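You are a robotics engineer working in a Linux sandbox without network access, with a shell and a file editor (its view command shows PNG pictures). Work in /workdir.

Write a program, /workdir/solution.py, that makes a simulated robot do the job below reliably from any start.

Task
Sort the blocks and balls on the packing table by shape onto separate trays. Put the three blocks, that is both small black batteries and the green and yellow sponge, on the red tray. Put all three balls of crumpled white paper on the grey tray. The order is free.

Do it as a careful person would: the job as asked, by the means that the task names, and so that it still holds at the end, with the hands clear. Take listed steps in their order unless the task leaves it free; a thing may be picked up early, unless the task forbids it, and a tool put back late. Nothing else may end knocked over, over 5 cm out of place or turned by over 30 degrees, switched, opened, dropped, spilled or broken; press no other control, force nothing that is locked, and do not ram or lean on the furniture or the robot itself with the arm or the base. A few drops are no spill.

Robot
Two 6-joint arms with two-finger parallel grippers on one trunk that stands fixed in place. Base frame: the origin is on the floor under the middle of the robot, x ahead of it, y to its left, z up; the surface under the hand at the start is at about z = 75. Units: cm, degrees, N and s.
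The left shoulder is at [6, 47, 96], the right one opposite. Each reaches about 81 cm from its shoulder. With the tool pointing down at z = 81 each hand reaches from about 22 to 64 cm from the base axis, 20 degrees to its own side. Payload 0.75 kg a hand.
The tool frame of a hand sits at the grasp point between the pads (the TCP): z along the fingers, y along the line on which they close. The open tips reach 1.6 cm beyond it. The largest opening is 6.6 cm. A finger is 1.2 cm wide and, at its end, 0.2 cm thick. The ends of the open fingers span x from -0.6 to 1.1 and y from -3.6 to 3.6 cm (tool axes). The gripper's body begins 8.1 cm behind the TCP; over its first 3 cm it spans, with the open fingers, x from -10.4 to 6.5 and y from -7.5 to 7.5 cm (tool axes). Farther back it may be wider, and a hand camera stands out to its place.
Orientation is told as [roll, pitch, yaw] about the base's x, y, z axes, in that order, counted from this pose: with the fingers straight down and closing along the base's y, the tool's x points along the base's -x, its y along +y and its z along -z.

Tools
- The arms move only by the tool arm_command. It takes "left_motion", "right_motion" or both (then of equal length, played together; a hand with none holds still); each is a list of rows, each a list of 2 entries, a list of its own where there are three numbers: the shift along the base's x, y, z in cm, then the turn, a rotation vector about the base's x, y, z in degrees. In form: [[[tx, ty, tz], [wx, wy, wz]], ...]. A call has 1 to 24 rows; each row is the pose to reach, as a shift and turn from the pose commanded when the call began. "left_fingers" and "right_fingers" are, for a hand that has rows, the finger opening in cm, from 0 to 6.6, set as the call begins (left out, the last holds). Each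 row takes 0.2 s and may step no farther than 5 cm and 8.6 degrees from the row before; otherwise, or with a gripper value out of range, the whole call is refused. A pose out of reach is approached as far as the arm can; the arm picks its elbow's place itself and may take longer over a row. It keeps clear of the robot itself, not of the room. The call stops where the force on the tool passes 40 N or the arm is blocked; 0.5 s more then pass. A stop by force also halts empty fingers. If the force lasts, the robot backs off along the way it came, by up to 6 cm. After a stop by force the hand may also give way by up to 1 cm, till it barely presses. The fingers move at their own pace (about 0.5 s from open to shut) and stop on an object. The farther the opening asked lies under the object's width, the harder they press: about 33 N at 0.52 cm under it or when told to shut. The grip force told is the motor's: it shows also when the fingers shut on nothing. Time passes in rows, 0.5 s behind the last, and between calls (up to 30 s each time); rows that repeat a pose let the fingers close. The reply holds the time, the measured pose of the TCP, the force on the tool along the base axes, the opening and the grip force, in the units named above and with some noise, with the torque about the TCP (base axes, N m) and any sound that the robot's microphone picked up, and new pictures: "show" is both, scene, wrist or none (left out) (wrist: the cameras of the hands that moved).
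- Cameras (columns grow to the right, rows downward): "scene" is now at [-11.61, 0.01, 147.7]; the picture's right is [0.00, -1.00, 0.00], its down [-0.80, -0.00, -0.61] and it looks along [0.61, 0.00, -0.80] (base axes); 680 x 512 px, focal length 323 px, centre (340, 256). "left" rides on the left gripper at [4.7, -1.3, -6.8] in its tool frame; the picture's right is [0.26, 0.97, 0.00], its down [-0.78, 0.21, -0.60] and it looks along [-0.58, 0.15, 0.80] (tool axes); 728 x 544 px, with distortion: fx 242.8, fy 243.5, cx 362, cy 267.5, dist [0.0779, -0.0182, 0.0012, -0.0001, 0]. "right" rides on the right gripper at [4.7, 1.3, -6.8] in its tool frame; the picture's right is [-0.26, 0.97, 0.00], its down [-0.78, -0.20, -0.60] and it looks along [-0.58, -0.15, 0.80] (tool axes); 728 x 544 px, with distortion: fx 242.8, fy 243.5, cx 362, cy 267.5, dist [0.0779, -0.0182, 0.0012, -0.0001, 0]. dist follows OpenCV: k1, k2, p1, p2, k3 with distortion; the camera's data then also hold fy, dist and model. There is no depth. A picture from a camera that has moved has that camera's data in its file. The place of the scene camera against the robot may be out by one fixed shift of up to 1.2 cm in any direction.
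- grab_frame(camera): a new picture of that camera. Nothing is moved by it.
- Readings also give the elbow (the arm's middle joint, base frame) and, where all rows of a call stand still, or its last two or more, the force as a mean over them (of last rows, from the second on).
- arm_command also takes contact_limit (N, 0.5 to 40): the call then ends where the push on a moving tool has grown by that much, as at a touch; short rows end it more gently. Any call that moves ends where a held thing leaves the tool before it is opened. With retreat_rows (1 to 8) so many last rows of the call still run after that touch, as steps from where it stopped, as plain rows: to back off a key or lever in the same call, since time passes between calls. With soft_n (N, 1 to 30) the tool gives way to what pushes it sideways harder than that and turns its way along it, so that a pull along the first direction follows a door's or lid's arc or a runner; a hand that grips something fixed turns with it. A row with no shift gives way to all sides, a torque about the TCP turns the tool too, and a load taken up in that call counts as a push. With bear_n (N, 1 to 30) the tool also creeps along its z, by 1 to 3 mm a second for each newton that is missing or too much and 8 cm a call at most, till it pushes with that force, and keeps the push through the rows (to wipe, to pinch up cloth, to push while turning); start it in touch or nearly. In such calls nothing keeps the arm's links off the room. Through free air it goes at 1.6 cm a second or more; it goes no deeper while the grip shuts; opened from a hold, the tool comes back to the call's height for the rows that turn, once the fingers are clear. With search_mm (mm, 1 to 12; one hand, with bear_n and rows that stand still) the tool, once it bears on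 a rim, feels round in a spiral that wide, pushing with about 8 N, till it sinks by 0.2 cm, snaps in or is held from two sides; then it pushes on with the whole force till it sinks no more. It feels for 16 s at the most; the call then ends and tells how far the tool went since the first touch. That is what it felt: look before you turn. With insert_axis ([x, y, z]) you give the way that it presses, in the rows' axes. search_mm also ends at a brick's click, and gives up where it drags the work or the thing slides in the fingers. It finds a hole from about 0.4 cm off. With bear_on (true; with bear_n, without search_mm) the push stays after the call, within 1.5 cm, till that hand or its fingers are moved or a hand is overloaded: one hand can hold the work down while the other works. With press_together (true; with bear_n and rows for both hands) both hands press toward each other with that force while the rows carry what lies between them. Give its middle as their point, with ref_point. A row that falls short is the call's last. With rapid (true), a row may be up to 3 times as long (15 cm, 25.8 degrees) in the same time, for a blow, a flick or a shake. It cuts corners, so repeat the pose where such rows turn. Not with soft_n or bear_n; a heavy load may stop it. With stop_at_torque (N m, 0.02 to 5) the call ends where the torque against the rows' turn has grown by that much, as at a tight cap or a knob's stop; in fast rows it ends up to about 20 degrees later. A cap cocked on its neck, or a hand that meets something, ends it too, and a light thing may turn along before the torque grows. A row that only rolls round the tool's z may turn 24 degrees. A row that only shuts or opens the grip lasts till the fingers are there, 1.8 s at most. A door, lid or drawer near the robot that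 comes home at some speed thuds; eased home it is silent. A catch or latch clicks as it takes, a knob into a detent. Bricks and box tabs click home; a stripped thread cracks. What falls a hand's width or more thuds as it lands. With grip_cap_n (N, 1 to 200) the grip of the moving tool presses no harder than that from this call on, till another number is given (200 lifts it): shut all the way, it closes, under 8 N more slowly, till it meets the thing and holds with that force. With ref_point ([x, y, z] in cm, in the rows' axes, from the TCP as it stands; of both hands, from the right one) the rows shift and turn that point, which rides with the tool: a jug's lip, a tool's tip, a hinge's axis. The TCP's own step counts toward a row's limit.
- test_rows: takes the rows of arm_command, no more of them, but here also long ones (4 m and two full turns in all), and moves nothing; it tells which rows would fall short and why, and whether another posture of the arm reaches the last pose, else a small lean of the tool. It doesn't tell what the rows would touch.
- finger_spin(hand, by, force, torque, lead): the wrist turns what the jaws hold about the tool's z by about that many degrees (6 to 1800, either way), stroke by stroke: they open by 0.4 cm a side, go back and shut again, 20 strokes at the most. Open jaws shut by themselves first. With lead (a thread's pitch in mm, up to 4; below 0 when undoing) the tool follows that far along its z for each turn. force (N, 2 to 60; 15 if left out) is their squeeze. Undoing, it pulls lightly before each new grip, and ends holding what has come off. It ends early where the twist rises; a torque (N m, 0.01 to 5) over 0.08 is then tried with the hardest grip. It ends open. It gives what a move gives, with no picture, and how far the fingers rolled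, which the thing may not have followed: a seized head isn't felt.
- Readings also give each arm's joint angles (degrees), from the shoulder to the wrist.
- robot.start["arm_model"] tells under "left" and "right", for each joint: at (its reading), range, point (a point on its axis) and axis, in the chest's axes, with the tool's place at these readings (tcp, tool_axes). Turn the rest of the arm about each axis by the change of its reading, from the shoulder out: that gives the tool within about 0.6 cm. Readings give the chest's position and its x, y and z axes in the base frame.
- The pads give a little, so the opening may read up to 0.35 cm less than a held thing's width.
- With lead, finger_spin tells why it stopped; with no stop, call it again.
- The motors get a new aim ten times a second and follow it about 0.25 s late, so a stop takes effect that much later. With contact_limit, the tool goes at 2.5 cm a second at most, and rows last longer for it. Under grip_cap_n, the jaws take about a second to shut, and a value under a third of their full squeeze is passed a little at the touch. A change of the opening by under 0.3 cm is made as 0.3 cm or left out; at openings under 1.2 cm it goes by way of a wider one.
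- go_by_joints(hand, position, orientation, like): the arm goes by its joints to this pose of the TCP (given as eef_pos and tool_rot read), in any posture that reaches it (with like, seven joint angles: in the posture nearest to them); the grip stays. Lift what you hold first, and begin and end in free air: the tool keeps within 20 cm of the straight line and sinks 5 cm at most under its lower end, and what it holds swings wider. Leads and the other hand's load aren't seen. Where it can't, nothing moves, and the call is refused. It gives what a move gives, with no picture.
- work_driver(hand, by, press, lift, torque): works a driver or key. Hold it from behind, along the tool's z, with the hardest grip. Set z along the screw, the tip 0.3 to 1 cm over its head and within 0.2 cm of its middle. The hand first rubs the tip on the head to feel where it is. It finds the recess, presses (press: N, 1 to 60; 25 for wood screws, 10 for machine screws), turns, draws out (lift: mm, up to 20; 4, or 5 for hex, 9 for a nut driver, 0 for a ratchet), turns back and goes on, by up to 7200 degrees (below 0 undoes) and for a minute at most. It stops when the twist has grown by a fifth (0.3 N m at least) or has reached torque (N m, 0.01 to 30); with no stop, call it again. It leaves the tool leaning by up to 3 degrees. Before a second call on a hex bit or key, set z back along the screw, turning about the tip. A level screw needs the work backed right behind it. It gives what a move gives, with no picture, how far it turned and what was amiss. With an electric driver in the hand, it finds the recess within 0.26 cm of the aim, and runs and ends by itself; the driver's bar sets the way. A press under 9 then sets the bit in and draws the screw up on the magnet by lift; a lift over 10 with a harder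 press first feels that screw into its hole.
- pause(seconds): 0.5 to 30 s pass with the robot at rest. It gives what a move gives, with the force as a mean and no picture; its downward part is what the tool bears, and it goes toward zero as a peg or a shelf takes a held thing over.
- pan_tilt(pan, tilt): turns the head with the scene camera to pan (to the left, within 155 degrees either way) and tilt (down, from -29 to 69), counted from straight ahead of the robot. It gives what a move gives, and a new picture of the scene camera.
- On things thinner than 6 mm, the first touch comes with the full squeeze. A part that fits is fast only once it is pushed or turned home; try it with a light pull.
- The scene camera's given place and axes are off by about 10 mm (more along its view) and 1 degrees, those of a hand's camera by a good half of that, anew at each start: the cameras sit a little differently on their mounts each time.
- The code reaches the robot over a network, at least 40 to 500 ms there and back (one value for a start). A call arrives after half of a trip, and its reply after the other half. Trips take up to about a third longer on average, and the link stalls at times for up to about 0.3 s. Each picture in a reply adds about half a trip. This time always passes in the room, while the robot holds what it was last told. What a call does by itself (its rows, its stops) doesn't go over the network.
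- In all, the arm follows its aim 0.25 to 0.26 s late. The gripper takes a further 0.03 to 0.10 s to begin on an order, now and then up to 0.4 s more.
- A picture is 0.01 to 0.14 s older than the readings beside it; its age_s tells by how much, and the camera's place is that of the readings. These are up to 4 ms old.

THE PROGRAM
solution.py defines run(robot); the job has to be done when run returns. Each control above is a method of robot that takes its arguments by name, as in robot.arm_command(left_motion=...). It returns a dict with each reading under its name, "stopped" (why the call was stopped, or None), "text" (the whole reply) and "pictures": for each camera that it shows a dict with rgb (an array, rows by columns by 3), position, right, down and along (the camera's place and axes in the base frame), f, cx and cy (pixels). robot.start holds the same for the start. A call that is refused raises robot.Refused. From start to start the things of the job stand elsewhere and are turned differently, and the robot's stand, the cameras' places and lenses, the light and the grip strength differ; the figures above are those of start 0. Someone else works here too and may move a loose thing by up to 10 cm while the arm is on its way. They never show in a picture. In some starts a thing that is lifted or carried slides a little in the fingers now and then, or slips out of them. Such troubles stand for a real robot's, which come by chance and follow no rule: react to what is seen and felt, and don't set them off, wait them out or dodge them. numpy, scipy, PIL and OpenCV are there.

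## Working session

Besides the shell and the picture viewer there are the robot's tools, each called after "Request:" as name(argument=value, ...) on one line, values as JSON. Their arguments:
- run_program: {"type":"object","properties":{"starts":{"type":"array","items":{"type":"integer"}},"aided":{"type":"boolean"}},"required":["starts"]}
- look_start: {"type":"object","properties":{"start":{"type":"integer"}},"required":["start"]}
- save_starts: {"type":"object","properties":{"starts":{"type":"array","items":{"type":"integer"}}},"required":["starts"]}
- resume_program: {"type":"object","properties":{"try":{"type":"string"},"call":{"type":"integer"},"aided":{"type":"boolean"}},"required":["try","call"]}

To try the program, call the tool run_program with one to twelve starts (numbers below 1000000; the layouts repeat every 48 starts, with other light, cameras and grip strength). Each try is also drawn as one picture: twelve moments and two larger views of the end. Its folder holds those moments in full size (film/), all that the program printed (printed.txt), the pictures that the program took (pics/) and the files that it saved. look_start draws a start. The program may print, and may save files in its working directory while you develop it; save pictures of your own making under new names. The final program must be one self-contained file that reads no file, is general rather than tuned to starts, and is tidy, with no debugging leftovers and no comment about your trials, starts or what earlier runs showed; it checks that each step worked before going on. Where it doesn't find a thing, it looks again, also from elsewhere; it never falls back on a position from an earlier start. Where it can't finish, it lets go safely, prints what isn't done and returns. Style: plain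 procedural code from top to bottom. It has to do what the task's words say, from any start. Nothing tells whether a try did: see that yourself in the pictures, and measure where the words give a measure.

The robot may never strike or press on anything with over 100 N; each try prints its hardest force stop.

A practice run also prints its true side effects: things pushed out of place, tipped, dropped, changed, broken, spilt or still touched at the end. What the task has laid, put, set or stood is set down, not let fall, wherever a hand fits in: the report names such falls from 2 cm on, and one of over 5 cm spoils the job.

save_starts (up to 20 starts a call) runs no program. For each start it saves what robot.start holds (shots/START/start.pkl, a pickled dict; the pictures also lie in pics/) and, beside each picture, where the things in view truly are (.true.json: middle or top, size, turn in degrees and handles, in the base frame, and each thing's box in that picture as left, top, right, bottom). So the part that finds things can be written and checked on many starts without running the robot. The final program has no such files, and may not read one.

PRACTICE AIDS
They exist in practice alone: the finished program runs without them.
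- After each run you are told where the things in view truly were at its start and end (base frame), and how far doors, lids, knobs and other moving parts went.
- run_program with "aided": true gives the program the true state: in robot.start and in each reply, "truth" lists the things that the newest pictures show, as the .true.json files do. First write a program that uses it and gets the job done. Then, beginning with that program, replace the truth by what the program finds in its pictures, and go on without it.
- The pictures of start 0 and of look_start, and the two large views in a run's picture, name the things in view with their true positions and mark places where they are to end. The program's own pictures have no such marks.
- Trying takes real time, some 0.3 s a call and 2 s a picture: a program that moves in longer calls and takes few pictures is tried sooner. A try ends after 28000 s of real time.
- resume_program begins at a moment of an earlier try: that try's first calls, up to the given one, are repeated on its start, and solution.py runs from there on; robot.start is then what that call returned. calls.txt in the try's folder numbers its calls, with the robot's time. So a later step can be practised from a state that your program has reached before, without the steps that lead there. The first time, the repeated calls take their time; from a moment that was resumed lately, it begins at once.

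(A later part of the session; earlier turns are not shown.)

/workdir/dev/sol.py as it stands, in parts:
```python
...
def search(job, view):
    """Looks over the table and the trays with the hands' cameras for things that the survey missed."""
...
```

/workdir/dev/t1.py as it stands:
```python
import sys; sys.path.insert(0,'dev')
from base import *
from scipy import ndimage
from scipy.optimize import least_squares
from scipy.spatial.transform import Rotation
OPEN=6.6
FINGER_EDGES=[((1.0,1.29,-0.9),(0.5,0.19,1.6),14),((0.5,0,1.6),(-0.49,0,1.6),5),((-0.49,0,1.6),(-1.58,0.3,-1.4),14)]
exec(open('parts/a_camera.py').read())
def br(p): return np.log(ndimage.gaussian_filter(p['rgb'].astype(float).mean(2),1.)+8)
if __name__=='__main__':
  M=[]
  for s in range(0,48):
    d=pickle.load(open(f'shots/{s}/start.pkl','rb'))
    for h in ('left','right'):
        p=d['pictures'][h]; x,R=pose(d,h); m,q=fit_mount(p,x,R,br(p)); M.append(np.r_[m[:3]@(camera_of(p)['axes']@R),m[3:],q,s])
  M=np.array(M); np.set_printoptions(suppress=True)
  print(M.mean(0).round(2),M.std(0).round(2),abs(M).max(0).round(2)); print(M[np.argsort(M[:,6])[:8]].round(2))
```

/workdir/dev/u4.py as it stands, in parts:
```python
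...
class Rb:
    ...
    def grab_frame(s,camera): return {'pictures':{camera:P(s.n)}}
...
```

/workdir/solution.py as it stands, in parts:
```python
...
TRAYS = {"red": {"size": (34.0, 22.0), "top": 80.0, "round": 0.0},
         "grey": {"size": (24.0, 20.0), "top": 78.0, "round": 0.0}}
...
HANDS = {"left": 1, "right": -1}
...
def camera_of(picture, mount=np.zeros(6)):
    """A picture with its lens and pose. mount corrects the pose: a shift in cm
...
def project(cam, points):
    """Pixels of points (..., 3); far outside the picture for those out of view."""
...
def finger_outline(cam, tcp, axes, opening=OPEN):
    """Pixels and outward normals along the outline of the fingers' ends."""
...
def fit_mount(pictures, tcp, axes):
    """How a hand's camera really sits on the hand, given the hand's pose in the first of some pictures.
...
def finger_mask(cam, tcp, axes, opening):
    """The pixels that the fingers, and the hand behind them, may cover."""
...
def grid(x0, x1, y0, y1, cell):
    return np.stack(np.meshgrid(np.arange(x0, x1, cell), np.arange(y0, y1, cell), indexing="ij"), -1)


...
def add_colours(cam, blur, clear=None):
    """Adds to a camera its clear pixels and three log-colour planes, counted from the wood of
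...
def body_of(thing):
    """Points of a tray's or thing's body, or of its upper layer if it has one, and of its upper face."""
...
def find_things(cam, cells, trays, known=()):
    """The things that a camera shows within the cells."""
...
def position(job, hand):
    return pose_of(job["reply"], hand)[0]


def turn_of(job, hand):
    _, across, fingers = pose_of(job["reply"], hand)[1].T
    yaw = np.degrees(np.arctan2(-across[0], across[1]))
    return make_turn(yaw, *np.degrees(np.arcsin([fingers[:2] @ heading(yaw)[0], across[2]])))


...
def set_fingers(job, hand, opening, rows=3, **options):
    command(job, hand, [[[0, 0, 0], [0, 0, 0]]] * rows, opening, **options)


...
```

Request:
run_program(starts=[41,50,63,76,88,101])

```text
start 41: the program ran to its end; ended at 512 s after 334 calls; force stops 0; side effects: none; picture: runs/069_start41/film.png
truly, at the start (base frame, cm): printer battery middle [36.8, -12.7, 76.5], turned -137.0 degrees; red tray top [60.0, -15.0, 75.3], turned -90.0 degrees; printer battery middle [23.9, 1.6, 76.5], turned 165.0 degrees; sponge middle [36.1, -40.6, 76.6]; crumpled wrapper middle [35.2, 12.9, 77.0], turned -91.0 degrees; grey tray top [58.0, 6.5, 75.4], turned -90.0 degrees; paper ball middle [27.3, -12.2, 77.2], turned 62.0 degrees; paper ball middle [39.1, 29.5, 77.2], turned -88.0 degrees; mailer box left flap middle [60.7, -30.4, 80.8], turned to 180.1 degrees (shut 0.0, open 180.0); red tray middle [60.0, -15.0, 77.5], turned -90.0 degrees; green pass sticker middle [50.0, 20.1, 75.1], turned -90.0 degrees; green pass sticker middle [55.0, 20.5, 75.1], turned -80.0 degrees; sticker sheet middle [55.0, 20.5, 75.0], turned -86.0 degrees; long wrapped lamp middle [60.6, -37.3, 77.4], turned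 -89.0 degrees; parcel scale tare button middle [48.8, 34.0, 76.9], slid to -0.0 (shut 0.0, open 0.2); grey tray middle [58.0, 6.5, 76.5], turned -90.0 degrees
truly, at the end (base frame, cm): printer battery middle [49.7, -11.1, 76.9], turned 119.0 degrees; red tray top [60.0, -15.0, 75.3], turned -90.0 degrees; printer battery middle [52.3, -18.5, 76.9], turned 119.0 degrees; sponge middle [36.1, -40.6, 76.6]; crumpled wrapper middle [52.8, 3.6, 77.4], turned -14.0 degrees; grey tray top [57.8, 6.7, 75.4], turned -90.0 degrees; paper ball middle [61.9, 10.5, 77.7], turned 157.0 degrees; paper ball middle [51.8, 12.1, 77.7], turned -136.0 degrees; mailer box right flap middle [61.7, -57.4, 82.6], turned to 152.0 degrees (shut 0.0, open 180.0); parcel scale middle [59.5, 41.5, 75.9], turned -90.0 degrees; short wrapped lamp middle [59.3, -42.3, 77.4], turned -88.0 degrees; long wrapped lamp middle [61.1, -46.5, 77.4], turned -88.0 degrees; long wrapped lamp middle [61.8, -51.2, 77.4], turned -88.0 degrees; mailer box middle [60.9, -44.2, 78.0], turned -88.0 degrees; long wrapped lamp middle [60.6, -37.3, 77.4], turned -89.0 degrees; mailer box left flap middle [60.7, -30.4, 80.8], turned to 180.1 degrees (shut 0.0, open 180.0)
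truly, parts that move: mailer box left flap turns from 0 (shut) to 180 (open) degrees: 180.1 at the start, 180.1 to 180.1 on the way, 180.1 at the end; parcel scale tare button slides from 0 (shut) to 2 (open) mm: -0 at the start, -0 to -0 on the way, -0 at the end; mailer box right flap turns from 0 (shut) to 180 (open) degrees: 152 at the start, 152 to 152 on the way, 152 at the end
PROBE long l [18  0] 0.7; PROBE ball l [0 0] 0.82; PROBE batt r [-2 10] 0.49; PROBE batt r [4 0] 0.67; PROBE ball l [16  0] 1.02; PROBE ball l [18 10] 0.64; PROBE ball r [-8  0] 0.57; PROBE ball l [6 0] 0.86; Not done: the red tray lacks 1 of its 3 things

start 50: the program ran to its end; ended at 326 s after 227 calls; force stops 0; side effects: none; picture: runs/069_start50/film.png
truly, at the start (base frame, cm): printer battery middle [25.5, -15.3, 76.5], turned -175.0 degrees; red tray top [60.0, -5.0, 75.3], turned -90.0 degrees; printer battery middle [32.6, 9.0, 76.5], turned -63.0 degrees; sponge middle [26.5, -31.1, 76.6]; crumpled wrapper middle [30.5, 19.3, 77.0], turned -99.0 degrees; grey tray top [58.0, 16.5, 75.4], turned -90.0 degrees; paper ball middle [25.2, -2.9, 77.2], turned -121.0 degrees; paper ball middle [37.0, 29.1, 77.2], turned -17.0 degrees; green pass sticker middle [50.0, 30.1, 75.1], turned -90.0 degrees; green pass sticker middle [55.0, 30.5, 75.1], turned -80.0 degrees; sticker sheet middle [55.0, 30.5, 75.0], turned -86.0 degrees; parcel scale tare button middle [48.8, 44.0, 76.9], slid to -0.0 (shut 0.0, open 0.2); grey tray middle [58.0, 16.5, 76.5], turned -90.0 degrees; green pass sticker middle [60.0, 30.8, 75.1], turned -70.0 degrees; red tray middle [60.0, -5.0, 77.5], turned -90.0 degrees; mailer box left flap middle [60.7, -20.4,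 80.8], turned to 180.1 degrees (shut 0.0, open 180.0)
truly, at the end (base frame, cm): printer battery middle [49.6, -10.2, 76.9], turned 78.0 degrees; red tray top [60.0, -5.0, 75.3], turned -90.0 degrees; printer battery middle [49.3, -1.5, 76.9], turned -56.0 degrees; sponge middle [26.5, -31.1, 76.6]; crumpled wrapper middle [52.7, 12.8, 77.4], turned -16.0 degrees; grey tray top [58.0, 16.5, 75.4], turned -90.0 degrees; paper ball middle [51.4, 19.8, 77.7], turned -142.0 degrees; paper ball middle [59.9, 19.9, 77.7], turned -37.0 degrees; mailer box right flap middle [61.7, -47.4, 82.6], turned to 152.0 degrees (shut 0.0, open 180.0); parcel scale middle [59.5, 51.5, 75.9], turned -90.0 degrees; green pass sticker middle [50.0, 30.1, 75.1], turned -90.0 degrees; long wrapped lamp middle [61.8, -41.2, 77.4], turned -88.0 degrees; green pass sticker middle [55.0, 30.5, 75.1], turned -80.0 degrees; long wrapped lamp middle [61.1, -36.5, 77.4], turned -88.0 degrees; sticker sheet middle [55.0, 30.5, 75.0], turned -86.0 degrees; short wrapped lamp middle [59.3, -32.3, 77.4], turned -88.0 degrees
truly, parts that move: parcel scale tare button slides from 0 (shut) to 2 (open) mm: -0 at the start, -0 to -0 on the way, -0 at the end; mailer box left flap turns from 0 (shut) to 180 (open) degrees: 180.1 at the start, 180.1 to 180.1 on the way, 180.1 at the end; mailer box right flap turns from 0 (shut) to 180 (open) degrees: 152 at the start, 152 to 152 on the way, 152 at the end
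PROBE long l [6 0] 0.66; PROBE batt r [ 6 10] 0.48; PROBE ball l [-2  0] 0.66; PROBE ball l [4 0] 0.77; PROBE batt r [22  0] 0.44; Not done: the red tray lacks 1 of its 3 things

start 63: the program ran to its end; ended at 503 s after 278 calls; force stops 0; side effects: none; picture: runs/069_start63/film.png
truly, at the start (base frame, cm): printer battery middle [26.1, -14.6, 76.5], turned -153.0 degrees; red tray top [67.9, -13.5, 75.3], turned -80.0 degrees; printer battery middle [30.5, 10.8, 76.5], turned 180.0 degrees; sponge middle [39.3, -31.6, 76.6]; crumpled wrapper middle [35.9, 21.9, 77.0], turned 105.0 degrees; grey tray top [63.0, 11.5, 75.4], turned -90.0 degrees; paper ball middle [35.5, -0.7, 77.2], turned 6.0 degrees; paper ball middle [41.7, 35.2, 77.2], turned 28.0 degrees; mailer box left flap middle [65.7, -25.4, 80.8], turned to 180.1 degrees (shut 0.0, open 180.0); long wrapped lamp middle [65.6, -32.3, 77.4], turned -89.0 degrees; red tray middle [67.9, -13.5, 77.5], turned -80.0 degrees; short wrapped lamp middle [64.3, -37.3, 77.4], turned -88.0 degrees; green pass sticker middle [55.0, 25.1, 75.1], turned -90.0 degrees; mailer box middle [65.9, -39.2, 78.0], turned -88.0 degrees; long wrapped lamp middle [66.1, -41.5, 77.4], turned -88.0 degrees; green pass sticker middle [60.0, 25.5, 75.1], turned -80.0 degrees
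truly, at the end (base frame, cm): printer battery middle [55.5, -8.5, 76.9], turned 115.0 degrees; red tray top [67.4, -12.9, 75.3], turned -82.0 degrees; printer battery middle [57.2, -15.8, 76.9], turned 98.0 degrees; sponge middle [39.3, -31.6, 76.6]; crumpled wrapper middle [57.1, 9.4, 77.4], turned 140.0 degrees; grey tray top [62.4, 12.0, 75.4], turned -90.0 degrees; paper ball middle [56.1, 17.5, 77.7], turned -8.0 degrees; paper ball middle [66.5, 13.4, 77.3], turned 9.0 degrees; mailer box right flap middle [66.7, -52.4, 82.6], turned to 152.0 degrees (shut 0.0, open 180.0); long wrapped lamp middle [66.8, -46.2, 77.4], turned -88.0 degrees; parcel scale middle [64.5, 46.5, 75.9], turned -90.0 degrees; short wrapped lamp middle [64.3, -37.3, 77.4], turned -88.0 degrees; long wrapped lamp middle [66.1, -41.5, 77.4], turned -88.0 degrees; mailer box middle [65.9, -39.2, 78.0], turned -88.0 degrees
truly, parts that move: mailer box left flap turns from 0 (shut) to 180 (open) degrees: 180.1 at the start, 180.1 to 180.1 on the way, 180.1 at the end; mailer box right flap turns from 0 (shut) to 180 (open) degrees: 152 at the start, 152 to 152 on the way, 152 at the end; parcel scale tare button slides from 0 (shut) to 2 (open) mm: -0 at the start, -0 to -0 on the way, -0 at the end
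PROBE long l [20  0] 0.35; PROBE ball l [2 0] 0.75; PROBE ball l [6 0] 0.73; PROBE batt r [18  0] 0.25; PROBE batt l [  2 -10] 0.48; PROBE batt r [12  0] 0.32; Not done: the red tray lacks 1 of its 3 things

start 76: the program ran to its end; ended at 371 s after 222 calls; force stops 0; side effects: none; picture: runs/069_start76/film.png
truly, at the start (base frame, cm): printer battery middle [37.4, -24.4, 76.5], turned -93.0 degrees; red tray top [60.0, -15.0, 75.3], turned -90.0 degrees; printer battery middle [33.9, 0.2, 76.5], turned -13.0 degrees; sponge middle [26.1, -33.6, 76.6]; crumpled wrapper middle [23.5, 18.0, 77.0], turned 108.0 degrees; grey tray top [58.0, 6.5, 75.4], turned -90.0 degrees; paper ball middle [27.4, -8.6, 77.2], turned 113.0 degrees; paper ball middle [30.4, 31.8, 77.2], turned -99.0 degrees; mailer box left flap middle [60.7, -30.4, 80.8], turned to 180.1 degrees (shut 0.0, open 180.0); long wrapped lamp middle [60.6, -37.3, 77.4], turned -89.0 degrees; red tray middle [60.0, -15.0, 77.5], turned -90.0 degrees; green pass sticker middle [50.0, 20.1, 75.1], turned -90.0 degrees; short wrapped lamp middle [59.3, -42.3, 77.4], turned -88.0 degrees; mailer box middle [61.0, -44.2, 78.0], turned -88.0 degrees; green pass sticker middle [55.0, 20.5, 75.1], turned -80.0 degrees; grey tray middle [58.0, 6.5, 76.5], turned -90.0 degrees
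truly, at the end (base frame, cm): printer battery middle [50.1, -12.9, 76.9], turned -48.0 degrees; red tray top [60.0, -15.0, 75.3], turned -90.0 degrees; printer battery middle [54.1, -19.5, 76.9], turned -62.0 degrees; sponge middle [26.1, -33.6, 76.6]; crumpled wrapper middle [52.2, 10.5, 77.4], turned 128.0 degrees; grey tray top [57.6, 6.9, 75.4], turned -91.0 degrees; paper ball middle [61.3, 9.7, 77.7], turned 173.0 degrees; paper ball middle [51.3, 2.0, 77.7], turned -141.0 degrees; parcel scale tare button middle [48.7, 34.1, 76.9], slid to -0.0 (shut 0.0, open 0.2); mailer box right flap middle [61.7, -57.4, 82.6], turned to 152.0 degrees (shut 0.0, open 180.0); short wrapped lamp middle [59.3, -42.3, 77.4], turned -88.0 degrees; long wrapped lamp middle [61.1, -46.5, 77.4], turned -88.0 degrees; long wrapped lamp middle [61.8, -51.1, 77.4], turned -88.0 degrees; parcel scale middle [59.5, 41.5, 75.9], turned -90.0 degrees; mailer box middle [61.0, -44.2, 78.0], turned -88.0 degrees; long wrapped lamp middle [60.6, -37.3, 77.4], turned -89.0 degrees
truly, parts that move: mailer box left flap turns from 0 (shut) to 180 (open) degrees: 180.1 at the start, 180.1 to 180.1 on the way, 180.1 at the end; mailer box right flap turns from 0 (shut) to 180 (open) degrees: 152 at the start, 152 to 152 on the way, 152 at the end; parcel scale tare button slides from 0 (shut) to 2 (open) mm: -0 at the start, -0 to -0 on the way, -0 at the end
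PROBE ball l [14  0] 0.29; PROBE ball l [6 0] 0.54; PROBE batt r [0 0] 0.96; PROBE batt r [0 0] 0.8; PROBE long l [  0 -10] 0.49; Not done: the red tray lacks 1 of its 3 things

start 88: the program ran to its end; ended at 366 s after 260 calls; force stops 0; side effects: none; picture: runs/069_start88/film.png
truly, at the start (base frame, cm): printer battery middle [29.8, -22.6, 76.5], turned 165.0 degrees; red tray top [55.1, -12.5, 75.3], turned 85.0 degrees; printer battery middle [22.9, 15.1, 76.5], turned 170.0 degrees; sponge middle [26.8, -39.3, 76.6]; crumpled wrapper middle [33.0, 19.1, 77.0], turned -108.0 degrees; grey tray top [53.0, 11.5, 75.4], turned -90.0 degrees; paper ball middle [30.9, 6.6, 77.2], turned -30.0 degrees; paper ball middle [28.0, 31.0, 77.2], turned -118.0 degrees; green pass sticker middle [45.0, 25.1, 75.1], turned -90.0 degrees; mailer box left flap middle [55.7, -25.4, 80.8], turned to 180.1 degrees (shut 0.0, open 180.0); grey tray middle [53.0, 11.5, 76.5], turned -90.0 degrees; green pass sticker middle [50.0, 25.5, 75.1], turned -80.0 degrees; sticker sheet middle [50.0, 25.5, 75.0], turned -86.0 degrees; red tray middle [55.1, -12.5, 77.5], turned 85.0 degrees; parcel scale tare button middle [43.7, 39.1, 76.9], slid to -0.0 (shut 0.0, open 0.2); green pass sticker middle [55.0, 25.8, 75.1], turned -70.0 degrees
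truly, at the end (base frame, cm): printer battery middle [44.9, -8.6, 76.9], turned 147.0 degrees; red tray top [55.1, -12.5, 75.3], turned 85.0 degrees; printer battery middle [50.4, -14.7, 76.9], turned 130.0 degrees; sponge middle [26.8, -39.3, 76.6]; crumpled wrapper middle [48.3, 8.9, 77.4], turned 2.0 degrees; grey tray top [53.0, 11.5, 75.4], turned -90.0 degrees; paper ball middle [55.4, 16.1, 77.7], turned -39.0 degrees; paper ball middle [46.7, 15.6, 77.7], turned -84.0 degrees; mailer box right flap middle [56.7, -52.4, 82.6], turned to 152.0 degrees (shut 0.0, open 180.0); long wrapped lamp middle [56.8, -46.1, 77.4], turned -88.0 degrees; long wrapped lamp middle [56.1, -41.5, 77.4], turned -88.0 degrees; short wrapped lamp middle [54.3, -37.3, 77.4], turned -88.0 degrees; parcel scale middle [54.5, 46.5, 75.9], turned -90.0 degrees; mailer box middle [56.0, -39.2, 78.0], turned -88.0 degrees; long wrapped lamp middle [55.6, -32.3, 77.4], turned -89.0 degrees; blue bin middle [60.0, -73.2, 81.5], turned -96.0 degrees
truly, parts that move: mailer box left flap turns from 0 (shut) to 180 (open) degrees: 180.1 at the start, 180.1 to 180.1 on the way, 180.1 at the end; parcel scale tare button slides from 0 (shut) to 2 (open) mm: -0 at the start, -0 to -0 on the way, -0 at the end; mailer box right flap turns from 0 (shut) to 180 (open) degrees: 152 at the start, 152 to 152 on the way, 152 at the end
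PROBE long l [4 0] 0.77; PROBE ball l [2 0] 0.76; PROBE batt r [0 0] 0.87; PROBE ball l [0 0] 0.9; PROBE batt l [ 10 -10] 0.47; PROBE batt r [0 0] 0.76; Not done: the red tray lacks 1 of its 3 things

start 101: the program ran to its end; ended at 343 s after 230 calls; force stops 0; side effects: none; picture: runs/069_start101/film.png
truly, at the start (base frame, cm): printer battery middle [28.1, -17.7, 76.5], turned 13.0 degrees; red tray top [64.3, -6.7, 75.3], turned -93.0 degrees; printer battery middle [27.6, 5.6, 76.5], turned -33.0 degrees; sponge middle [35.9, -31.1, 76.6]; crumpled wrapper middle [23.9, 20.1, 77.0], turned -66.0 degrees; grey tray top [58.0, 16.5, 75.4], turned -90.0 degrees; paper ball middle [38.4, -3.9, 77.2], turned -89.0 degrees; paper ball middle [40.3, 25.8, 77.2], turned 162.0 degrees; green pass sticker middle [50.0, 30.1, 75.1], turned -90.0 degrees; mailer box left flap middle [60.7, -20.4, 80.8], turned to 180.1 degrees (shut 0.0, open 180.0); green pass sticker middle [55.0, 30.5, 75.1], turned -80.0 degrees; sticker sheet middle [55.0, 30.5, 75.0], turned -86.0 degrees; grey tray middle [58.0, 16.5, 76.5], turned -90.0 degrees; red tray middle [64.3, -6.7, 77.5], turned -93.0 degrees; long wrapped lamp middle [60.6, -27.3, 77.4], turned -89.0 degrees; green pass sticker middle [60.0, 30.8, 75.1], turned -70.0 degrees
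truly, at the end (base frame, cm): printer battery middle [54.5, -2.2, 76.9], turned -43.0 degrees; red tray top [64.3, -6.7, 75.3], turned -93.0 degrees; printer battery middle [52.6, -11.2, 76.9], turned -94.0 degrees; sponge middle [35.9, -31.1, 76.6]; crumpled wrapper middle [53.2, 21.3, 77.4], turned 0.0 degrees; grey tray top [58.0, 16.5, 75.4], turned -90.0 degrees; paper ball middle [64.2, 19.8, 77.7], turned -58.0 degrees; paper ball middle [52.5, 12.7, 77.7], turned 121.0 degrees; mailer box right flap middle [61.7, -47.4, 82.6], turned to 152.0 degrees (shut 0.0, open 180.0); parcel scale middle [59.5, 51.5, 75.9], turned -90.0 degrees; green pass sticker middle [50.0, 30.1, 75.1], turned -90.0 degrees; long wrapped lamp middle [61.8, -41.1, 77.4], turned -88.0 degrees; green pass sticker middle [55.0, 30.5, 75.1], turned -80.0 degrees; sticker sheet middle [55.0, 30.5, 75.0], turned -86.0 degrees; long wrapped lamp middle [61.1, -36.5, 77.4], turned -88.0 degrees; short wrapped lamp middle [59.3, -32.3, 77.4], turned -88.0 degrees
truly, parts that move: mailer box left flap turns from 0 (shut) to 180 (open) degrees: 180.1 at the start, 180.1 to 180.1 on the way, 180.1 at the end; mailer box right flap turns from 0 (shut) to 180 (open) degrees: 152 at the start, 152 to 152 on the way, 152 at the end; parcel scale tare button slides from 0 (shut) to 2 (open) mm: -0 at the start, -0 to -0 on the way, -0 at the end
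PROBE batt r [6 0] 0.74; PROBE long l [  0 -10] 0.72; PROBE ball l [2 0] 0.83; PROBE ball l [12  0] 0.82; PROBE batt r [22  0] 0.44; Not done: the red tray lacks 1 of its 3 things
```

```bash
cd /workdir && cp old10/solution.py solution.py
```

```text
(no output)
```

```bash
cd /workdir && ls runs/069_start41/pics/*.png | xargs -n1 basename | tr '\n' ' '; python3 - <<'E'
import cv2,glob,numpy as np
fs=[f for f in sorted(glob.glob('runs/069_start41/pics/*.png')) if 'scene' not in f][-10:]
print(fs)
im=[]
for f in fs:
    i=cv2.imread(f)[60:380,200:530]; i=np.clip(255*(i/255.)**0.7,0,255).astype(np.uint8)
    cv2.putText(i,f.split('/')[-1],(5,20),0,0.6,(0,255,255),2); im.append(cv2.resize(i,None,fx=.85,fy=.85))
cv2.imwrite('/tmp/a.png',np.vstack([np.hstack(im[:5]),np.hstack(im[5:10])]))
E
awk '{printf "%s:%s%s ", $1, $2, ($4=="grab_frame"?"G":"")}' runs/069_start41/calls.txt | cut -d' ' -f150-290
```

```text
000_left.png 000_right.png 000_scene.png 004_scene.png 005_scene.png 007_left.png 010_left.png 014_right.png 016_right.png 020_scene.png 025_left.png 029_left.png 074_scene.png 079_left.png 081_left.png 124_scene.png 127_right.png 130_right.png 171_scene.png 175_right.png 178_right.png 216_scene.png 220_left.png 222_left.png 248_scene.png 252_left.png 254_left.png 281_scene.png 285_right.png 287_right.png 324_scene.png 329_left.png 332_left.png 374_scene.png ['runs/069_start41/pics/175_right.png', 'runs/069_start41/pics/178_right.png', 'runs/069_start41/pics/220_left.png', 'runs/069_start41/pics/222_left.png', 'runs/069_start41/pics/252_left.png', 'runs/069_start41/pics/254_left.png', 'runs/069_start41/pics/285_right.png', 'runs/069_start41/pics/287_right.png', 'runs/069_start41/pics/329_left.png', 'runs/069_start41/pics/332_left.png']
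150:234.5 151:235.8 152:237.1 153:238.4 154:239.3 155:240.2 156:241.1 157:241.9 158:243.4 159:244.7 160:246.2 161:247.4 162:248.8 163:250.0 164:251.3 165:253.8 166:255.7 167:256.7 168:260.5 169:262.4 170:263.6 171:264.9 172:266.2 173:267.5 174:268.8 175:270.1 176:271.3 177:272.3 178:273.8 179:276.3 180:277.5 181:278.4 182:279.9 183:282.4 184:282.5G 185:289.1 186:290.1 187:291.0 188:291.2G 189:293.7 190:293.8G 191:295.1 192:296.4 193:297.6 194:298.9 195:300.2 196:301.2 197:302.1 198:303.0 199:303.9 200:304.8 201:305.6 202:307.3 203:308.8 204:310.1 205:311.3 206:312.6 207:313.9 208:319.7 209:321.3 210:323.4 211:324.7 212:325.8 213:329.6 214:329.8G 215:336.6 216:337.6 217:338.5 218:338.7G 219:340.6 220:340.8G 221:342.3 222:343.6 223:344.8 224:346.1 225:347.4 226:348.6 227:349.5 228:350.4 229:351.3 230:352.1 231:353.6 232:355.1 233:356.4 234:357.6 235:358.9 236:360.2 237:361.5 238:362.8 239:368.6 240:370.2 241:372.7 242:374.0 243:375.1 244:379.7 245:379.9G 246:388.0 247:389.3 248:390.1 249:390.3G 250:392.4 251:392.6G 252:393.8 253:395.1 254:396.3 255:397.6 256:398.9 257:400.0 258:400.8 259:401.7 260:402.6 261:404.1 262:405.4 263:406.6 264:407.9 265:409.2 266:410.4 267:411.5 268:414.8 269:417.0 270:418.4 271:422.4 272:423.3 273:424.6 274:425.9 275:427.1 276:428.6 277:429.9 278:431.2 279:432.4 280:433.7 281:435.2 282:437.7 283:438.9 284:440.0 285:444.4 286:444.6G 287:449.8 288:450.9 289:451.7 290:452.6
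```

View /tmp/a.png

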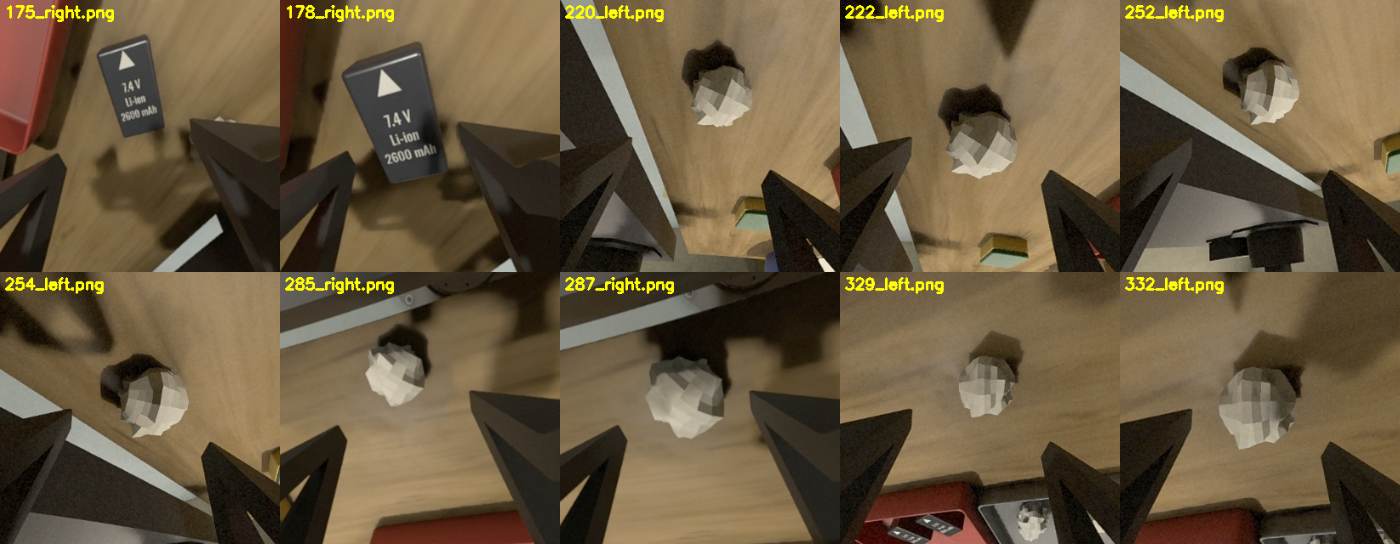

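```bash
cd /workdir && cat > dev/x18.py <<'E'


def run(robot):
    hand = "left"
    job = {"robot": robot, "reply": robot.start, "grips": dict.fromkeys(HANDS, False)}
    print(position(job, hand), turn_of(job, hand).round(0), robot.start["left_wrist_force"])
    def ball(r): return [x["centre"] for x in r.get("truth", []) if x["name"] == "paper ball" and x["centre"][1] < 0][:1]
    print(ball(robot.grab_frame(camera=hand)))
    for w in (5.4, 4.9, 4.5, 4.1, 3.7, 3.3, 2.9):
        set_fingers(job, hand, w, 3, grip_cap_n=10)
        print(w, job["reply"]["left_width"], job["reply"]["left_grasp_force"], position(job, hand), ball(robot.grab_frame(camera=hand)))
E
cat old10/solution.py dev/x18.py > solution.py
```

```text
(no output)
```

Request:
resume_program(try="069_start41", call=207, aided=true)

```text
start 41: the program ran to its end; ended at 326 s after 15 calls; force stops 0; side effects: none; picture: runs/070_start41/film.png
truly, at the start (base frame, cm): printer battery middle [36.8, -12.7, 76.5], turned -137.0 degrees; red tray top [60.0, -15.0, 75.3], turned -90.0 degrees; printer battery middle [23.9, 1.6, 76.5], turned 165.0 degrees; sponge middle [36.1, -40.6, 76.6]; crumpled wrapper middle [35.2, 12.9, 77.0], turned -91.0 degrees; grey tray top [58.0, 6.5, 75.4], turned -90.0 degrees; paper ball middle [27.3, -12.2, 77.2], turned 62.0 degrees; paper ball middle [39.1, 29.5, 77.2], turned -88.0 degrees; mailer box left flap middle [60.7, -30.4, 80.8], turned to 180.1 degrees (shut 0.0, open 180.0); red tray middle [60.0, -15.0, 77.5], turned -90.0 degrees; green pass sticker middle [50.0, 20.1, 75.1], turned -90.0 degrees; green pass sticker middle [55.0, 20.5, 75.1], turned -80.0 degrees; sticker sheet middle [55.0, 20.5, 75.0], turned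 -86.0 degrees; long wrapped lamp middle [60.6, -37.3, 77.4], turned -89.0 degrees; parcel scale tare button middle [48.8, 34.0, 76.9], slid to -0.0 (shut 0.0, open 0.2); grey tray middle [58.0, 6.5, 76.5], turned -90.0 degrees
truly, at the end (base frame, cm): printer battery middle [49.7, -11.1, 76.9], turned 119.0 degrees; red tray top [60.0, -15.0, 75.3], turned -90.0 degrees; printer battery middle [52.3, -18.5, 76.9], turned 119.0 degrees; sponge middle [36.1, -40.6, 76.6]; crumpled wrapper middle [52.8, 3.6, 77.4], turned -14.0 degrees; grey tray top [57.8, 6.7, 75.4], turned -90.0 degrees; paper ball middle [27.3, -12.7, 77.2], turned 54.0 degrees; paper ball middle [51.8, 12.1, 77.7], turned -136.0 degrees; red tray middle [60.0, -15.0, 77.5], turned -90.0 degrees; grey tray middle [57.8, 6.7, 76.5], turned -90.0 degrees; mailer box right flap middle [61.7, -57.4, 82.6], turned to 152.0 degrees (shut 0.0, open 180.0); green pass sticker middle [50.0, 20.1, 75.1], turned -90.0 degrees; mailer box left flap middle [60.7, -30.4, 80.8], turned to 180.1 degrees (shut 0.0, open 180.0); short wrapped lamp middle [59.3, -42.3, 77.4], turned -88.0 degrees; long wrapped lamp middle [61.1, -46.5, 77.4], turned -88.0 degrees; long wrapped lamp middle [61.8, -51.2, 77.4], turned -88.0 degrees
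truly, parts that move: mailer box left flap turns from 0 (shut) to 180 (open) degrees: 180.1 at the start, 180.1 to 180.1 on the way, 180.1 at the end; parcel scale tare button slides from 0 (shut) to 2 (open) mm: -0 at the start, -0 to -0 on the way, -0 at the end; mailer box right flap turns from 0 (shut) to 180 (open) degrees: 152 at the start, 152 to 152 on the way, 152 at the end
[28.   -9.43 79.39] [-94.  17.   0.] [-4.8, 10.5, 3.4]
[[27.3, -12.2, 77.2]]
5.4 5.37 0.1 [27.93 -9.32 79.2 ] [[27.3, -12.2, 77.2]]
4.9 5.07 0.1 [27.92 -9.32 79.18] [[27.3, -12.2, 77.2]]
4.5 4.47 0.2 [27.92 -9.33 79.17] [[27.3, -12.2, 77.2]]
4.1 4.06 0.1 [27.91 -9.34 79.15] [[27.3, -12.2, 77.2]]
3.7 3.67 0.0 [27.91 -9.35 79.15] [[27.3, -12.2, 77.2]]
3.3 3.26 0.1 [27.9  -9.34 79.12] [[27.3, -12.3, 77.2]]
2.9 2.87 0.1 [27.93 -9.33 79.1 ] [[27.3, -12.7, 77.2]]
```

```bash
cd /workdir && cp old10/solution.py solution.py; python3 - <<'E'
import cv2,glob,numpy as np
fs=sorted(glob.glob('runs/070_start41/pics/*_left.png'))
im=[cv2.imread(f)[150:400,200:530] for f in fs]
im=[np.clip(255*(i/255.)**0.7,0,255).astype(np.uint8) for i in im]
while len(im)<8: im.append(im[0]*0)
cv2.imwrite('/tmp/a.png',np.vstack([np.hstack(im[:4]),np.hstack(im[4:8])]))
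E
```

```text
(no output)
```

View /tmp/a.png

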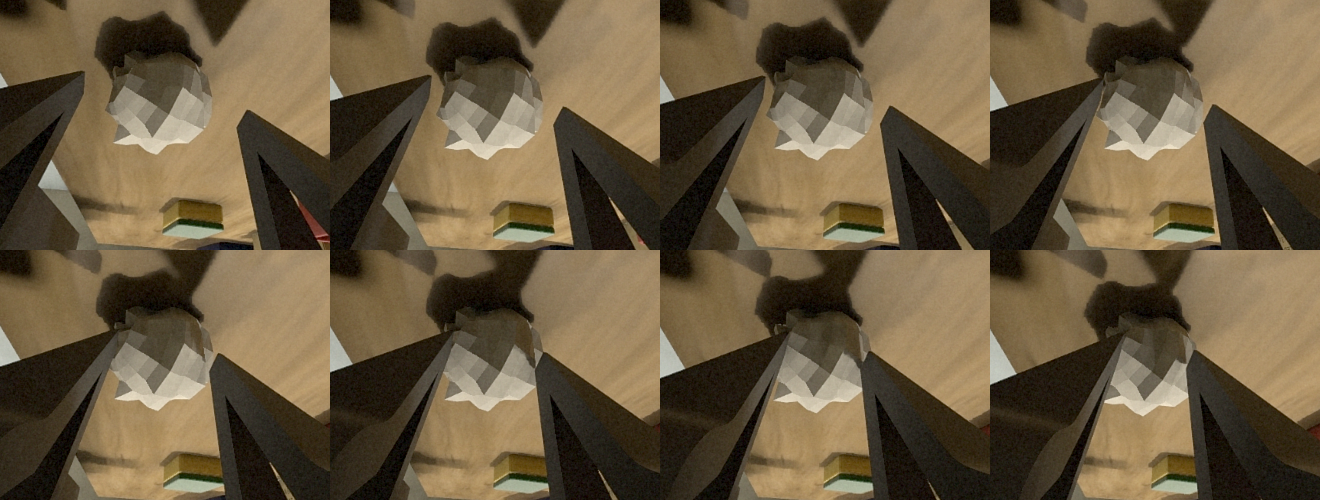

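```bash
cd /workdir && cat > /tmp/w2.py <<'E'
import re,glob,numpy as np,json
R=[]
for f in sorted(glob.glob('runs/*/trace.txt')):
    run=f.split('/')[1]
    if int(run[:3])<28: continue
    L=open(f).read().split('\n'); S=[]; pose=None
    for l in L:
        m=re.match(r'PLAN ([a-z ]+)\[.*? (left|right) ',l)
        if m: kind,hand=m.group(1),m.group(2); S=[]
        m=re.search(r"-> (\[.*?\]) (\[.*?\]) F ",l)
        if m: pose=json.loads(m.group(1)),json.loads(m.group(2))
        m=re.match(r'SIGHT ([a-z ]+)(\[.*?\])',l)
        if m: S.append((np.array(json.loads(m.group(2))),pose))
        if l.startswith('HOME_IN (') and len(S)>1:
            (a,pa),(b,pb)=S[-2:]; y=np.radians(pb[1][0]); h=np.array([np.cos(y),np.sin(y)]); c=np.array([-h[1],h[0]])
            sh=np.array([6,47 if hand=='left' else -47]); v=b-sh
            R.append((kind,hand,(b-a)@h,(b-a)@c,pb[1][1],pa[0][2]-pb[0][2],pb[0][2]-77.5,np.linalg.norm(v),(pb[1][0]-np.degrees(np.arctan2(v[1],v[0]))+180)%360-180,run))
for k in ('ball','long ball','battery'):
    for h in ('left','right'):
        A=np.array([r[2:9] for r in R if r[0]==k and r[1]==h])
        if len(A): print(k,h,len(A),'along',np.percentile(A[:,0],[0,10,50,90,100]).round(2),'across',np.percentile(A[:,1],[0,10,50,90,100]).round(2),'dz',A[:,3].mean().round(1),'left',A[:,4].mean().round(1))
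for r in sorted([r for r in R if r[0]=='ball'],key=lambda r:-abs(r[2]))[:12]: print(r[1],np.round(r[2:9],1),r[9])
print([np.round(r[2:9],1).tolist() for r in R if r[9]=='046_start1001' and r[0]=='ball'])
E
python3 /tmp/w2.py; sed -n 1,200p parts/a_camera.py
```

```text
ball left 116 along [-0.49 -0.29 -0.06  0.24  0.52] across [-0.68 -0.37  0.03  0.44  0.63] dz 5.9 left 5.0
ball right 1 along [0.24 0.24 0.24 0.24 0.24] across [-0.26 -0.26 -0.26 -0.26 -0.26] dz 5.6 left 5.2
long ball left 60 along [-0.65 -0.39 -0.1   0.48  0.79] across [-0.38 -0.25 -0.04  0.26  0.43] dz 5.9 left 4.7
battery left 32 along [-0.8  -0.39 -0.12  0.36  0.9 ] across [-0.74 -0.31  0.04  0.43  0.64] dz 6.8 left 3.6
battery right 131 along [-0.76 -0.45 -0.09  0.25  1.62] across [-0.45 -0.25  0.04  0.39  1.42] dz 6.9 left 3.7
left [ 0.5 -0.3 10.   4.9  5.6 61.2 32.4] 038_start281
left [-0.5 -0.1  6.   5.8  5.1 52.3 21.9] 029_start37
left [-0.5 -0.2  0.   5.9  5.2 47.4 24.8] 030_start96
left [-0.5 -0.   1.   5.8  5.3 50.9 37.5] 029_start45
left [ 0.5  0.5 -0.   5.9  5.  21.2 22.1] 035_start210
left [-0.5 -0.2  3.   6.   5.2 50.6 27.2] 044_start333
left [ 0.4  0.4 -0.   6.4  4.9 45.2 50.8] 044_start344
left [-0.4 -0.1  4.   5.8  5.1 39.9 21.9] 044_start327
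left [-0.4 -0.3  4.   6.   5.2 56.3 28. ] 028_start35
left [-0.4  0.1  6.   6.1  4.9 32.9 25.2] 035_start213
left [  0.4  -0.2   4.    5.7   4.9  47.9 -18.5] 046_start1001
left [  0.3   0.1  18.    5.    5.2  61.2 -38.9] 046_start1001
[[0.1, -0.5, -0.0, 6.0, 4.9, 37.0, 34.2], [0.3, 0.1, 18.0, 5.0, 5.2, 61.2, -38.9], [0.2, -0.3, -2.0, 5.6, 5.2, 37.6, -59.4], [0.4, -0.2, 4.0, 5.7, 4.9, 47.9, -18.5]]
# ---------------------------------------------------------------- cameras

def camera_of(picture, mount=np.zeros(6)):
    """A picture with its lens and pose. mount corrects the pose: a shift in cm
    and a turn in degrees, both along the camera's own axes."""
    axes = np.array([picture["right"], picture["down"], picture["along"]], float)
    fx, fy = picture["f"], picture.get("fy", picture["f"])
    return {"rgb": picture["rgb"],
            "lens": np.array([[fx, 0, picture["cx"]], [0, fy, picture["cy"]], [0, 0, 1.0]]),
            "dist": np.array(picture.get("dist", np.zeros(5)), float),
            "at": np.array(picture["position"], float) + mount[:3] @ axes,
            "axes": Rotation.from_rotvec(mount[3:], degrees=True).as_matrix() @ axes}


def project(cam, points):
    """Pixels of points (..., 3); far outside the picture for those out of view."""
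    local = (np.asarray(points, float) - cam["at"]) @ cam["axes"].T
    depth = np.maximum(local[..., 2], 1e-3)
    x, y = local[..., 0] / depth, local[..., 1] / depth
    r2 = x * x + y * y
    k1, k2, p1, p2 = cam["dist"][:4]
    gain = 1 + k1 * r2 + k2 * r2 * r2
    bent = np.stack([x * gain + 2 * p1 * x * y + p2 * (r2 + 2 * x * x),
                     y * gain + 2 * p2 * x * y + p1 * (r2 + 2 * y * y)], -1)
    pixels = bent * np.diag(cam["lens"])[:2] + cam["lens"][:2, 2]
    return np.where((r2 < 3.4)[..., None], pixels, -1000.0)


def sample(image, pixels):
    return ndimage.map_coordinates(image, [pixels[..., 1], pixels[..., 0]], order=1, mode="nearest")


def find_edges(image, pixels, normals, reach):
    """The steepest rise of the image along each normal."""
    steps = np.arange(-reach - 1, reach + 1.01, 0.25)
    profile = sample(image, pixels[:, None] + normals[:, None] * steps[:, None])
    rise = profile[:, 8:] - profile[:, :-8]
    return pixels + normals * steps[4:-4][rise.argmax(1)][:, None]


def finger_outline(cam, tcp, axes, opening=OPEN):
    """Pixels and outward normals along the outline of the fingers' ends."""
    pixels, normals = [], []
    for side in (1, -1):
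        for start, end, count in FINGER_EDGES:
            line = np.linspace(start, end, count + 2)[1:-1] + [0, opening / 2, 0]
            seen = project(cam, tcp + (line * [1, side, 1]) @ axes.T)
            along = np.gradient(seen, axis=-2)
            along /= np.linalg.norm(along, axis=-1, keepdims=True) + 1e-9
            pixels.append(seen)
            normals.append(along[..., ::-1] * [-side, side])
    return np.concatenate(pixels, -2), np.concatenate(normals, -2)


def fit_mount(pictures, tcp, axes):
    """How a hand's camera really sits on the hand, given the hand's pose in the first of some pictures.
    In their mean only the dark fingers stay sharp."""
    brightness = np.log(cv2.GaussianBlur(np.mean([picture["rgb"] for picture in pictures], (0, 3)), (0, 0), 1.0) + 30)

    def outline(mount):
        return finger_outline(camera_of(pictures[0], mount), tcp, axes)

    def contrast(pixels, normals, reach):
        step = sample(brightness, pixels + reach * normals) - sample(brightness, pixels - reach * normals)
        return np.clip(step, -1, 0.5).sum(-1)

    def refined(mount):
        for reach in (7, 5, 3):
            pixels, normals = outline(mount)
            edges = find_edges(brightness, pixels, normals, reach)
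            mount = least_squares(lambda m: np.r_[((outline(m)[0] - edges) * normals).sum(1), m],
                                  mount, loss="cauchy", f_scale=0.8).x
        return mount

    cam, mounts = camera_of(pictures[0]), []
    for depth in np.arange(-3, 3.1, 0.5):
        shifts = at_height(grid(-2, 2, -2, 2, 0.12).reshape(-1, 2), depth)
        scores = contrast(*finger_outline({**cam, "at": cam["at"] + shifts[:, None] @ cam["axes"]}, tcp, axes), 4)
        mounts.append((scores.max(), np.r_[shifts[scores.argmax()], 0, 0, 0]))
    mounts = [refined(mount) for _, mount in sorted(mounts, key=lambda pair: -pair[0])[:4]]
    return max(mounts, key=lambda mount: contrast(*outline(mount), 2))


def finger_mask(cam, tcp, axes, opening):
    """The pixels that the fingers, and the hand behind them, may cover."""
    height, width = cam["rgb"].shape[:2]
    mask = np.zeros((height, width), np.uint8)
    outlines = sorted(np.split(finger_outline(cam, tcp, axes, opening)[0], 2), key=lambda line: line[:, 0].mean())
    for outline, side in zip(outlines, (0, width)):
        foot = outline[-1] + 4 * (outline[-1] - outline[-8])
        polygon = np.vstack([outline, foot, (side, height + 200), (side, outline[0, 1] - 25)])
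        cv2.fillPoly(mask, [polygon.round().astype(np.int32)], 1)
    return morph(mask, cv2.MORPH_DILATE, disc(3))
```

```bash
cd /workdir && cat /tmp/t1.py | head -30; ls runs/055_start1049/pics/*_left.png | xargs -n1 basename | tr '\n' ' '; cat runs/055_start1049/pics/000_left.json | head -c 700; ls shots | wc -l
```

```text
import sys,json,glob,cv2,numpy as np
sys.path.insert(0,'/workdir/old10'); sys.dont_write_bytecode=True
import solution as S
def pic(f):
    d=json.load(open(f[:-4]+'.json')); d['rgb']=cv2.imread(f)[...,::-1].copy(); return d
run=sys.argv[1]; ims=[]
for f in sorted(glob.glob(f'/workdir/runs/{run}/pics/*_scene.png'))[2:]:
    p=pic(f); cam=S.add_colours(S.camera_of(p),0.7); t=S.find_trays(cam)
    th=S.find_things(cam,S.grid(12,90,-66,66,0.25),t)
    print(f[-13:],{n:np.round([*v['at'],v['yaw']],1).tolist() for n,v in t.items()},[(x['kind'],np.round([*x['at'],S.wrap(x['yaw'],180)],1).tolist()) for x in th if x['tray']==sys.argv[2]])
    c=S.project(cam,np.array([*t[sys.argv[2]]['at']-[6,0],76])).astype(int) if not ims else c
    ims.append(cv2.resize(p['rgb'][c[1]-60:c[1]+60,c[0]-80:c[0]+80,::-1],None,fx=2.5,fy=2.5,interpolation=cv2.INTER_CUBIC))
ims=[ims[int(i)] for i in sys.argv[3:]]
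cv2.imwrite('/tmp/a.png',(255*(np.hstack(ims)/255.)**.7).astype(np.uint8))
000_left.png 007_left.png 010_left.png 025_left.png 029_left.png 219_left.png 221_left.png 254_left.png 256_left.png {"position": [33.78, 15.14, 104.73], "right": [-0.2544, 0.967, 0.0094], "down": [0.7816, 0.1999, 0.5908], "along": [0.5695, 0.1576, -0.8067], "f": 242.8, "cx": 362.0, "cy": 267.5, "fy": 243.5, "dist": [0.0779, -0.0182, 0.0012, -0.0001, 0], "model": "radial", "age_s": 0.049}48
```

```bash
cd /workdir && cat > /tmp/w3.py <<'E'
import sys,json,glob,cv2,numpy as np
sys.path.insert(0,'/workdir/old10'); sys.dont_write_bytecode=True
import solution as S
def pic(f):
    d=json.load(open(f[:-4]+'.json')); d['rgb']=cv2.imread(f)[...,::-1].copy(); return d
P='runs/055_start1049/pics/'
fr=[pic(P+n+'_left.png') for n in ('000','007','010','025','029')]
def tool(p):
    A=np.array([p['right'],p['down'],p['along']]); L=np.array([[0.26,0.97,0],[-0.78,0.21,-0.6],[-0.58,0.15,0.8]])
    u,_,v=np.linalg.svd(A.T@L); R=u@v
    return np.array(p['position'])-R@[4.7,-1.3,-6.8],R
tcp,axes=tool(fr[0]); m=S.fit_mount(fr,tcp,axes); print(m.round(2))
then=S.camera_of(fr[0],m); mask=~S.finger_mask(then,tcp,axes,6.58)
ims=[]
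for f in (P+'254_left.png',P+'256_left.png','runs/060_start1049/pics/266_left.png','runs/060_start1049/pics/277_left.png'):
    p=pic(f); cam=S.add_colours(S.camera_of(p,m),1.5,mask); t,R=tool(p)
    trays={'red':{'name':'red','at':np.array([60,-15.]),'yaw':0,**S.TRAYS['red']},'grey':{'name':'grey','at':np.array([58,6.5]),'yaw':0,**S.TRAYS['grey']}}
    th=S.find_things(cam,S.grid(27-18,27+18,-11-18,-11+18,0.1),trays,[{'kind':'ball','at':np.array([27.7,-10.3]),'yaw':0,'sure':4}])
    print(f[-12:],t.round(2),[(x['kind'],x['at'].round(2),round(x['shown'],2),round(x['covered']),round(x['clash']),((np.r_[x['at'],77.25]-t)@R).round(2)) for x in th])
    im=p['rgb'][...,::-1].copy()
    for x in th:
        cv2.polylines(im,[cv2.convexHull(S.project(cam,S.body_of(x)[0]).astype(np.int32))],True,(0,255,0),1)
    for q in S.finger_outline(cam,t,R)[0]: cv2.circle(im,tuple(q.astype(int)),1,(0,0,255),-1)
    cv2.circle(im,tuple(S.project(cam,t).astype(int)),2,(255,0,255),-1)
    ims.append(im[80:400,190:540])
cv2.imwrite('/tmp/a.png',np.hstack(ims))
E
python3 /tmp/w3.py
```

```text
[-0.12  0.49  0.39 -0.77 -0.32 -0.47]
254_left.png [27.67 -7.68 87.81] [('ball', array([27.65, -9.89]), np.float32(0.98), 15, 6, array([ 2.04,  0.64, 10.57]))]
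256_left.png [27.55 -8.22 82.28] [('ball', array([ 27.87, -10.08]), np.float32(0.97), 12, 7, array([-0.43,  0.42,  5.34]))]
266_left.png [ 27.77 -10.05  77.38] [('ball', array([27.83, -9.65]), np.float32(0.92), 13, 9, array([0.43, 0.03, 0.01]))]
277_left.png [ 27.85 -10.38  76.4 ] [('ball', array([27.73, -9.23]), np.float32(0.9), 12, 10, array([ 0.85, -0.19, -1.15])), ('battery', array([ 37.94, -30.34]), np.float32(1.0), 23, 0, array([-18.43,  11.71,   4.91])), ('battery', array([ 20.95, -26.92]), np.float32(0.8), 36, 1, array([-16.59,  -5.5 ,   4.04]))]
```

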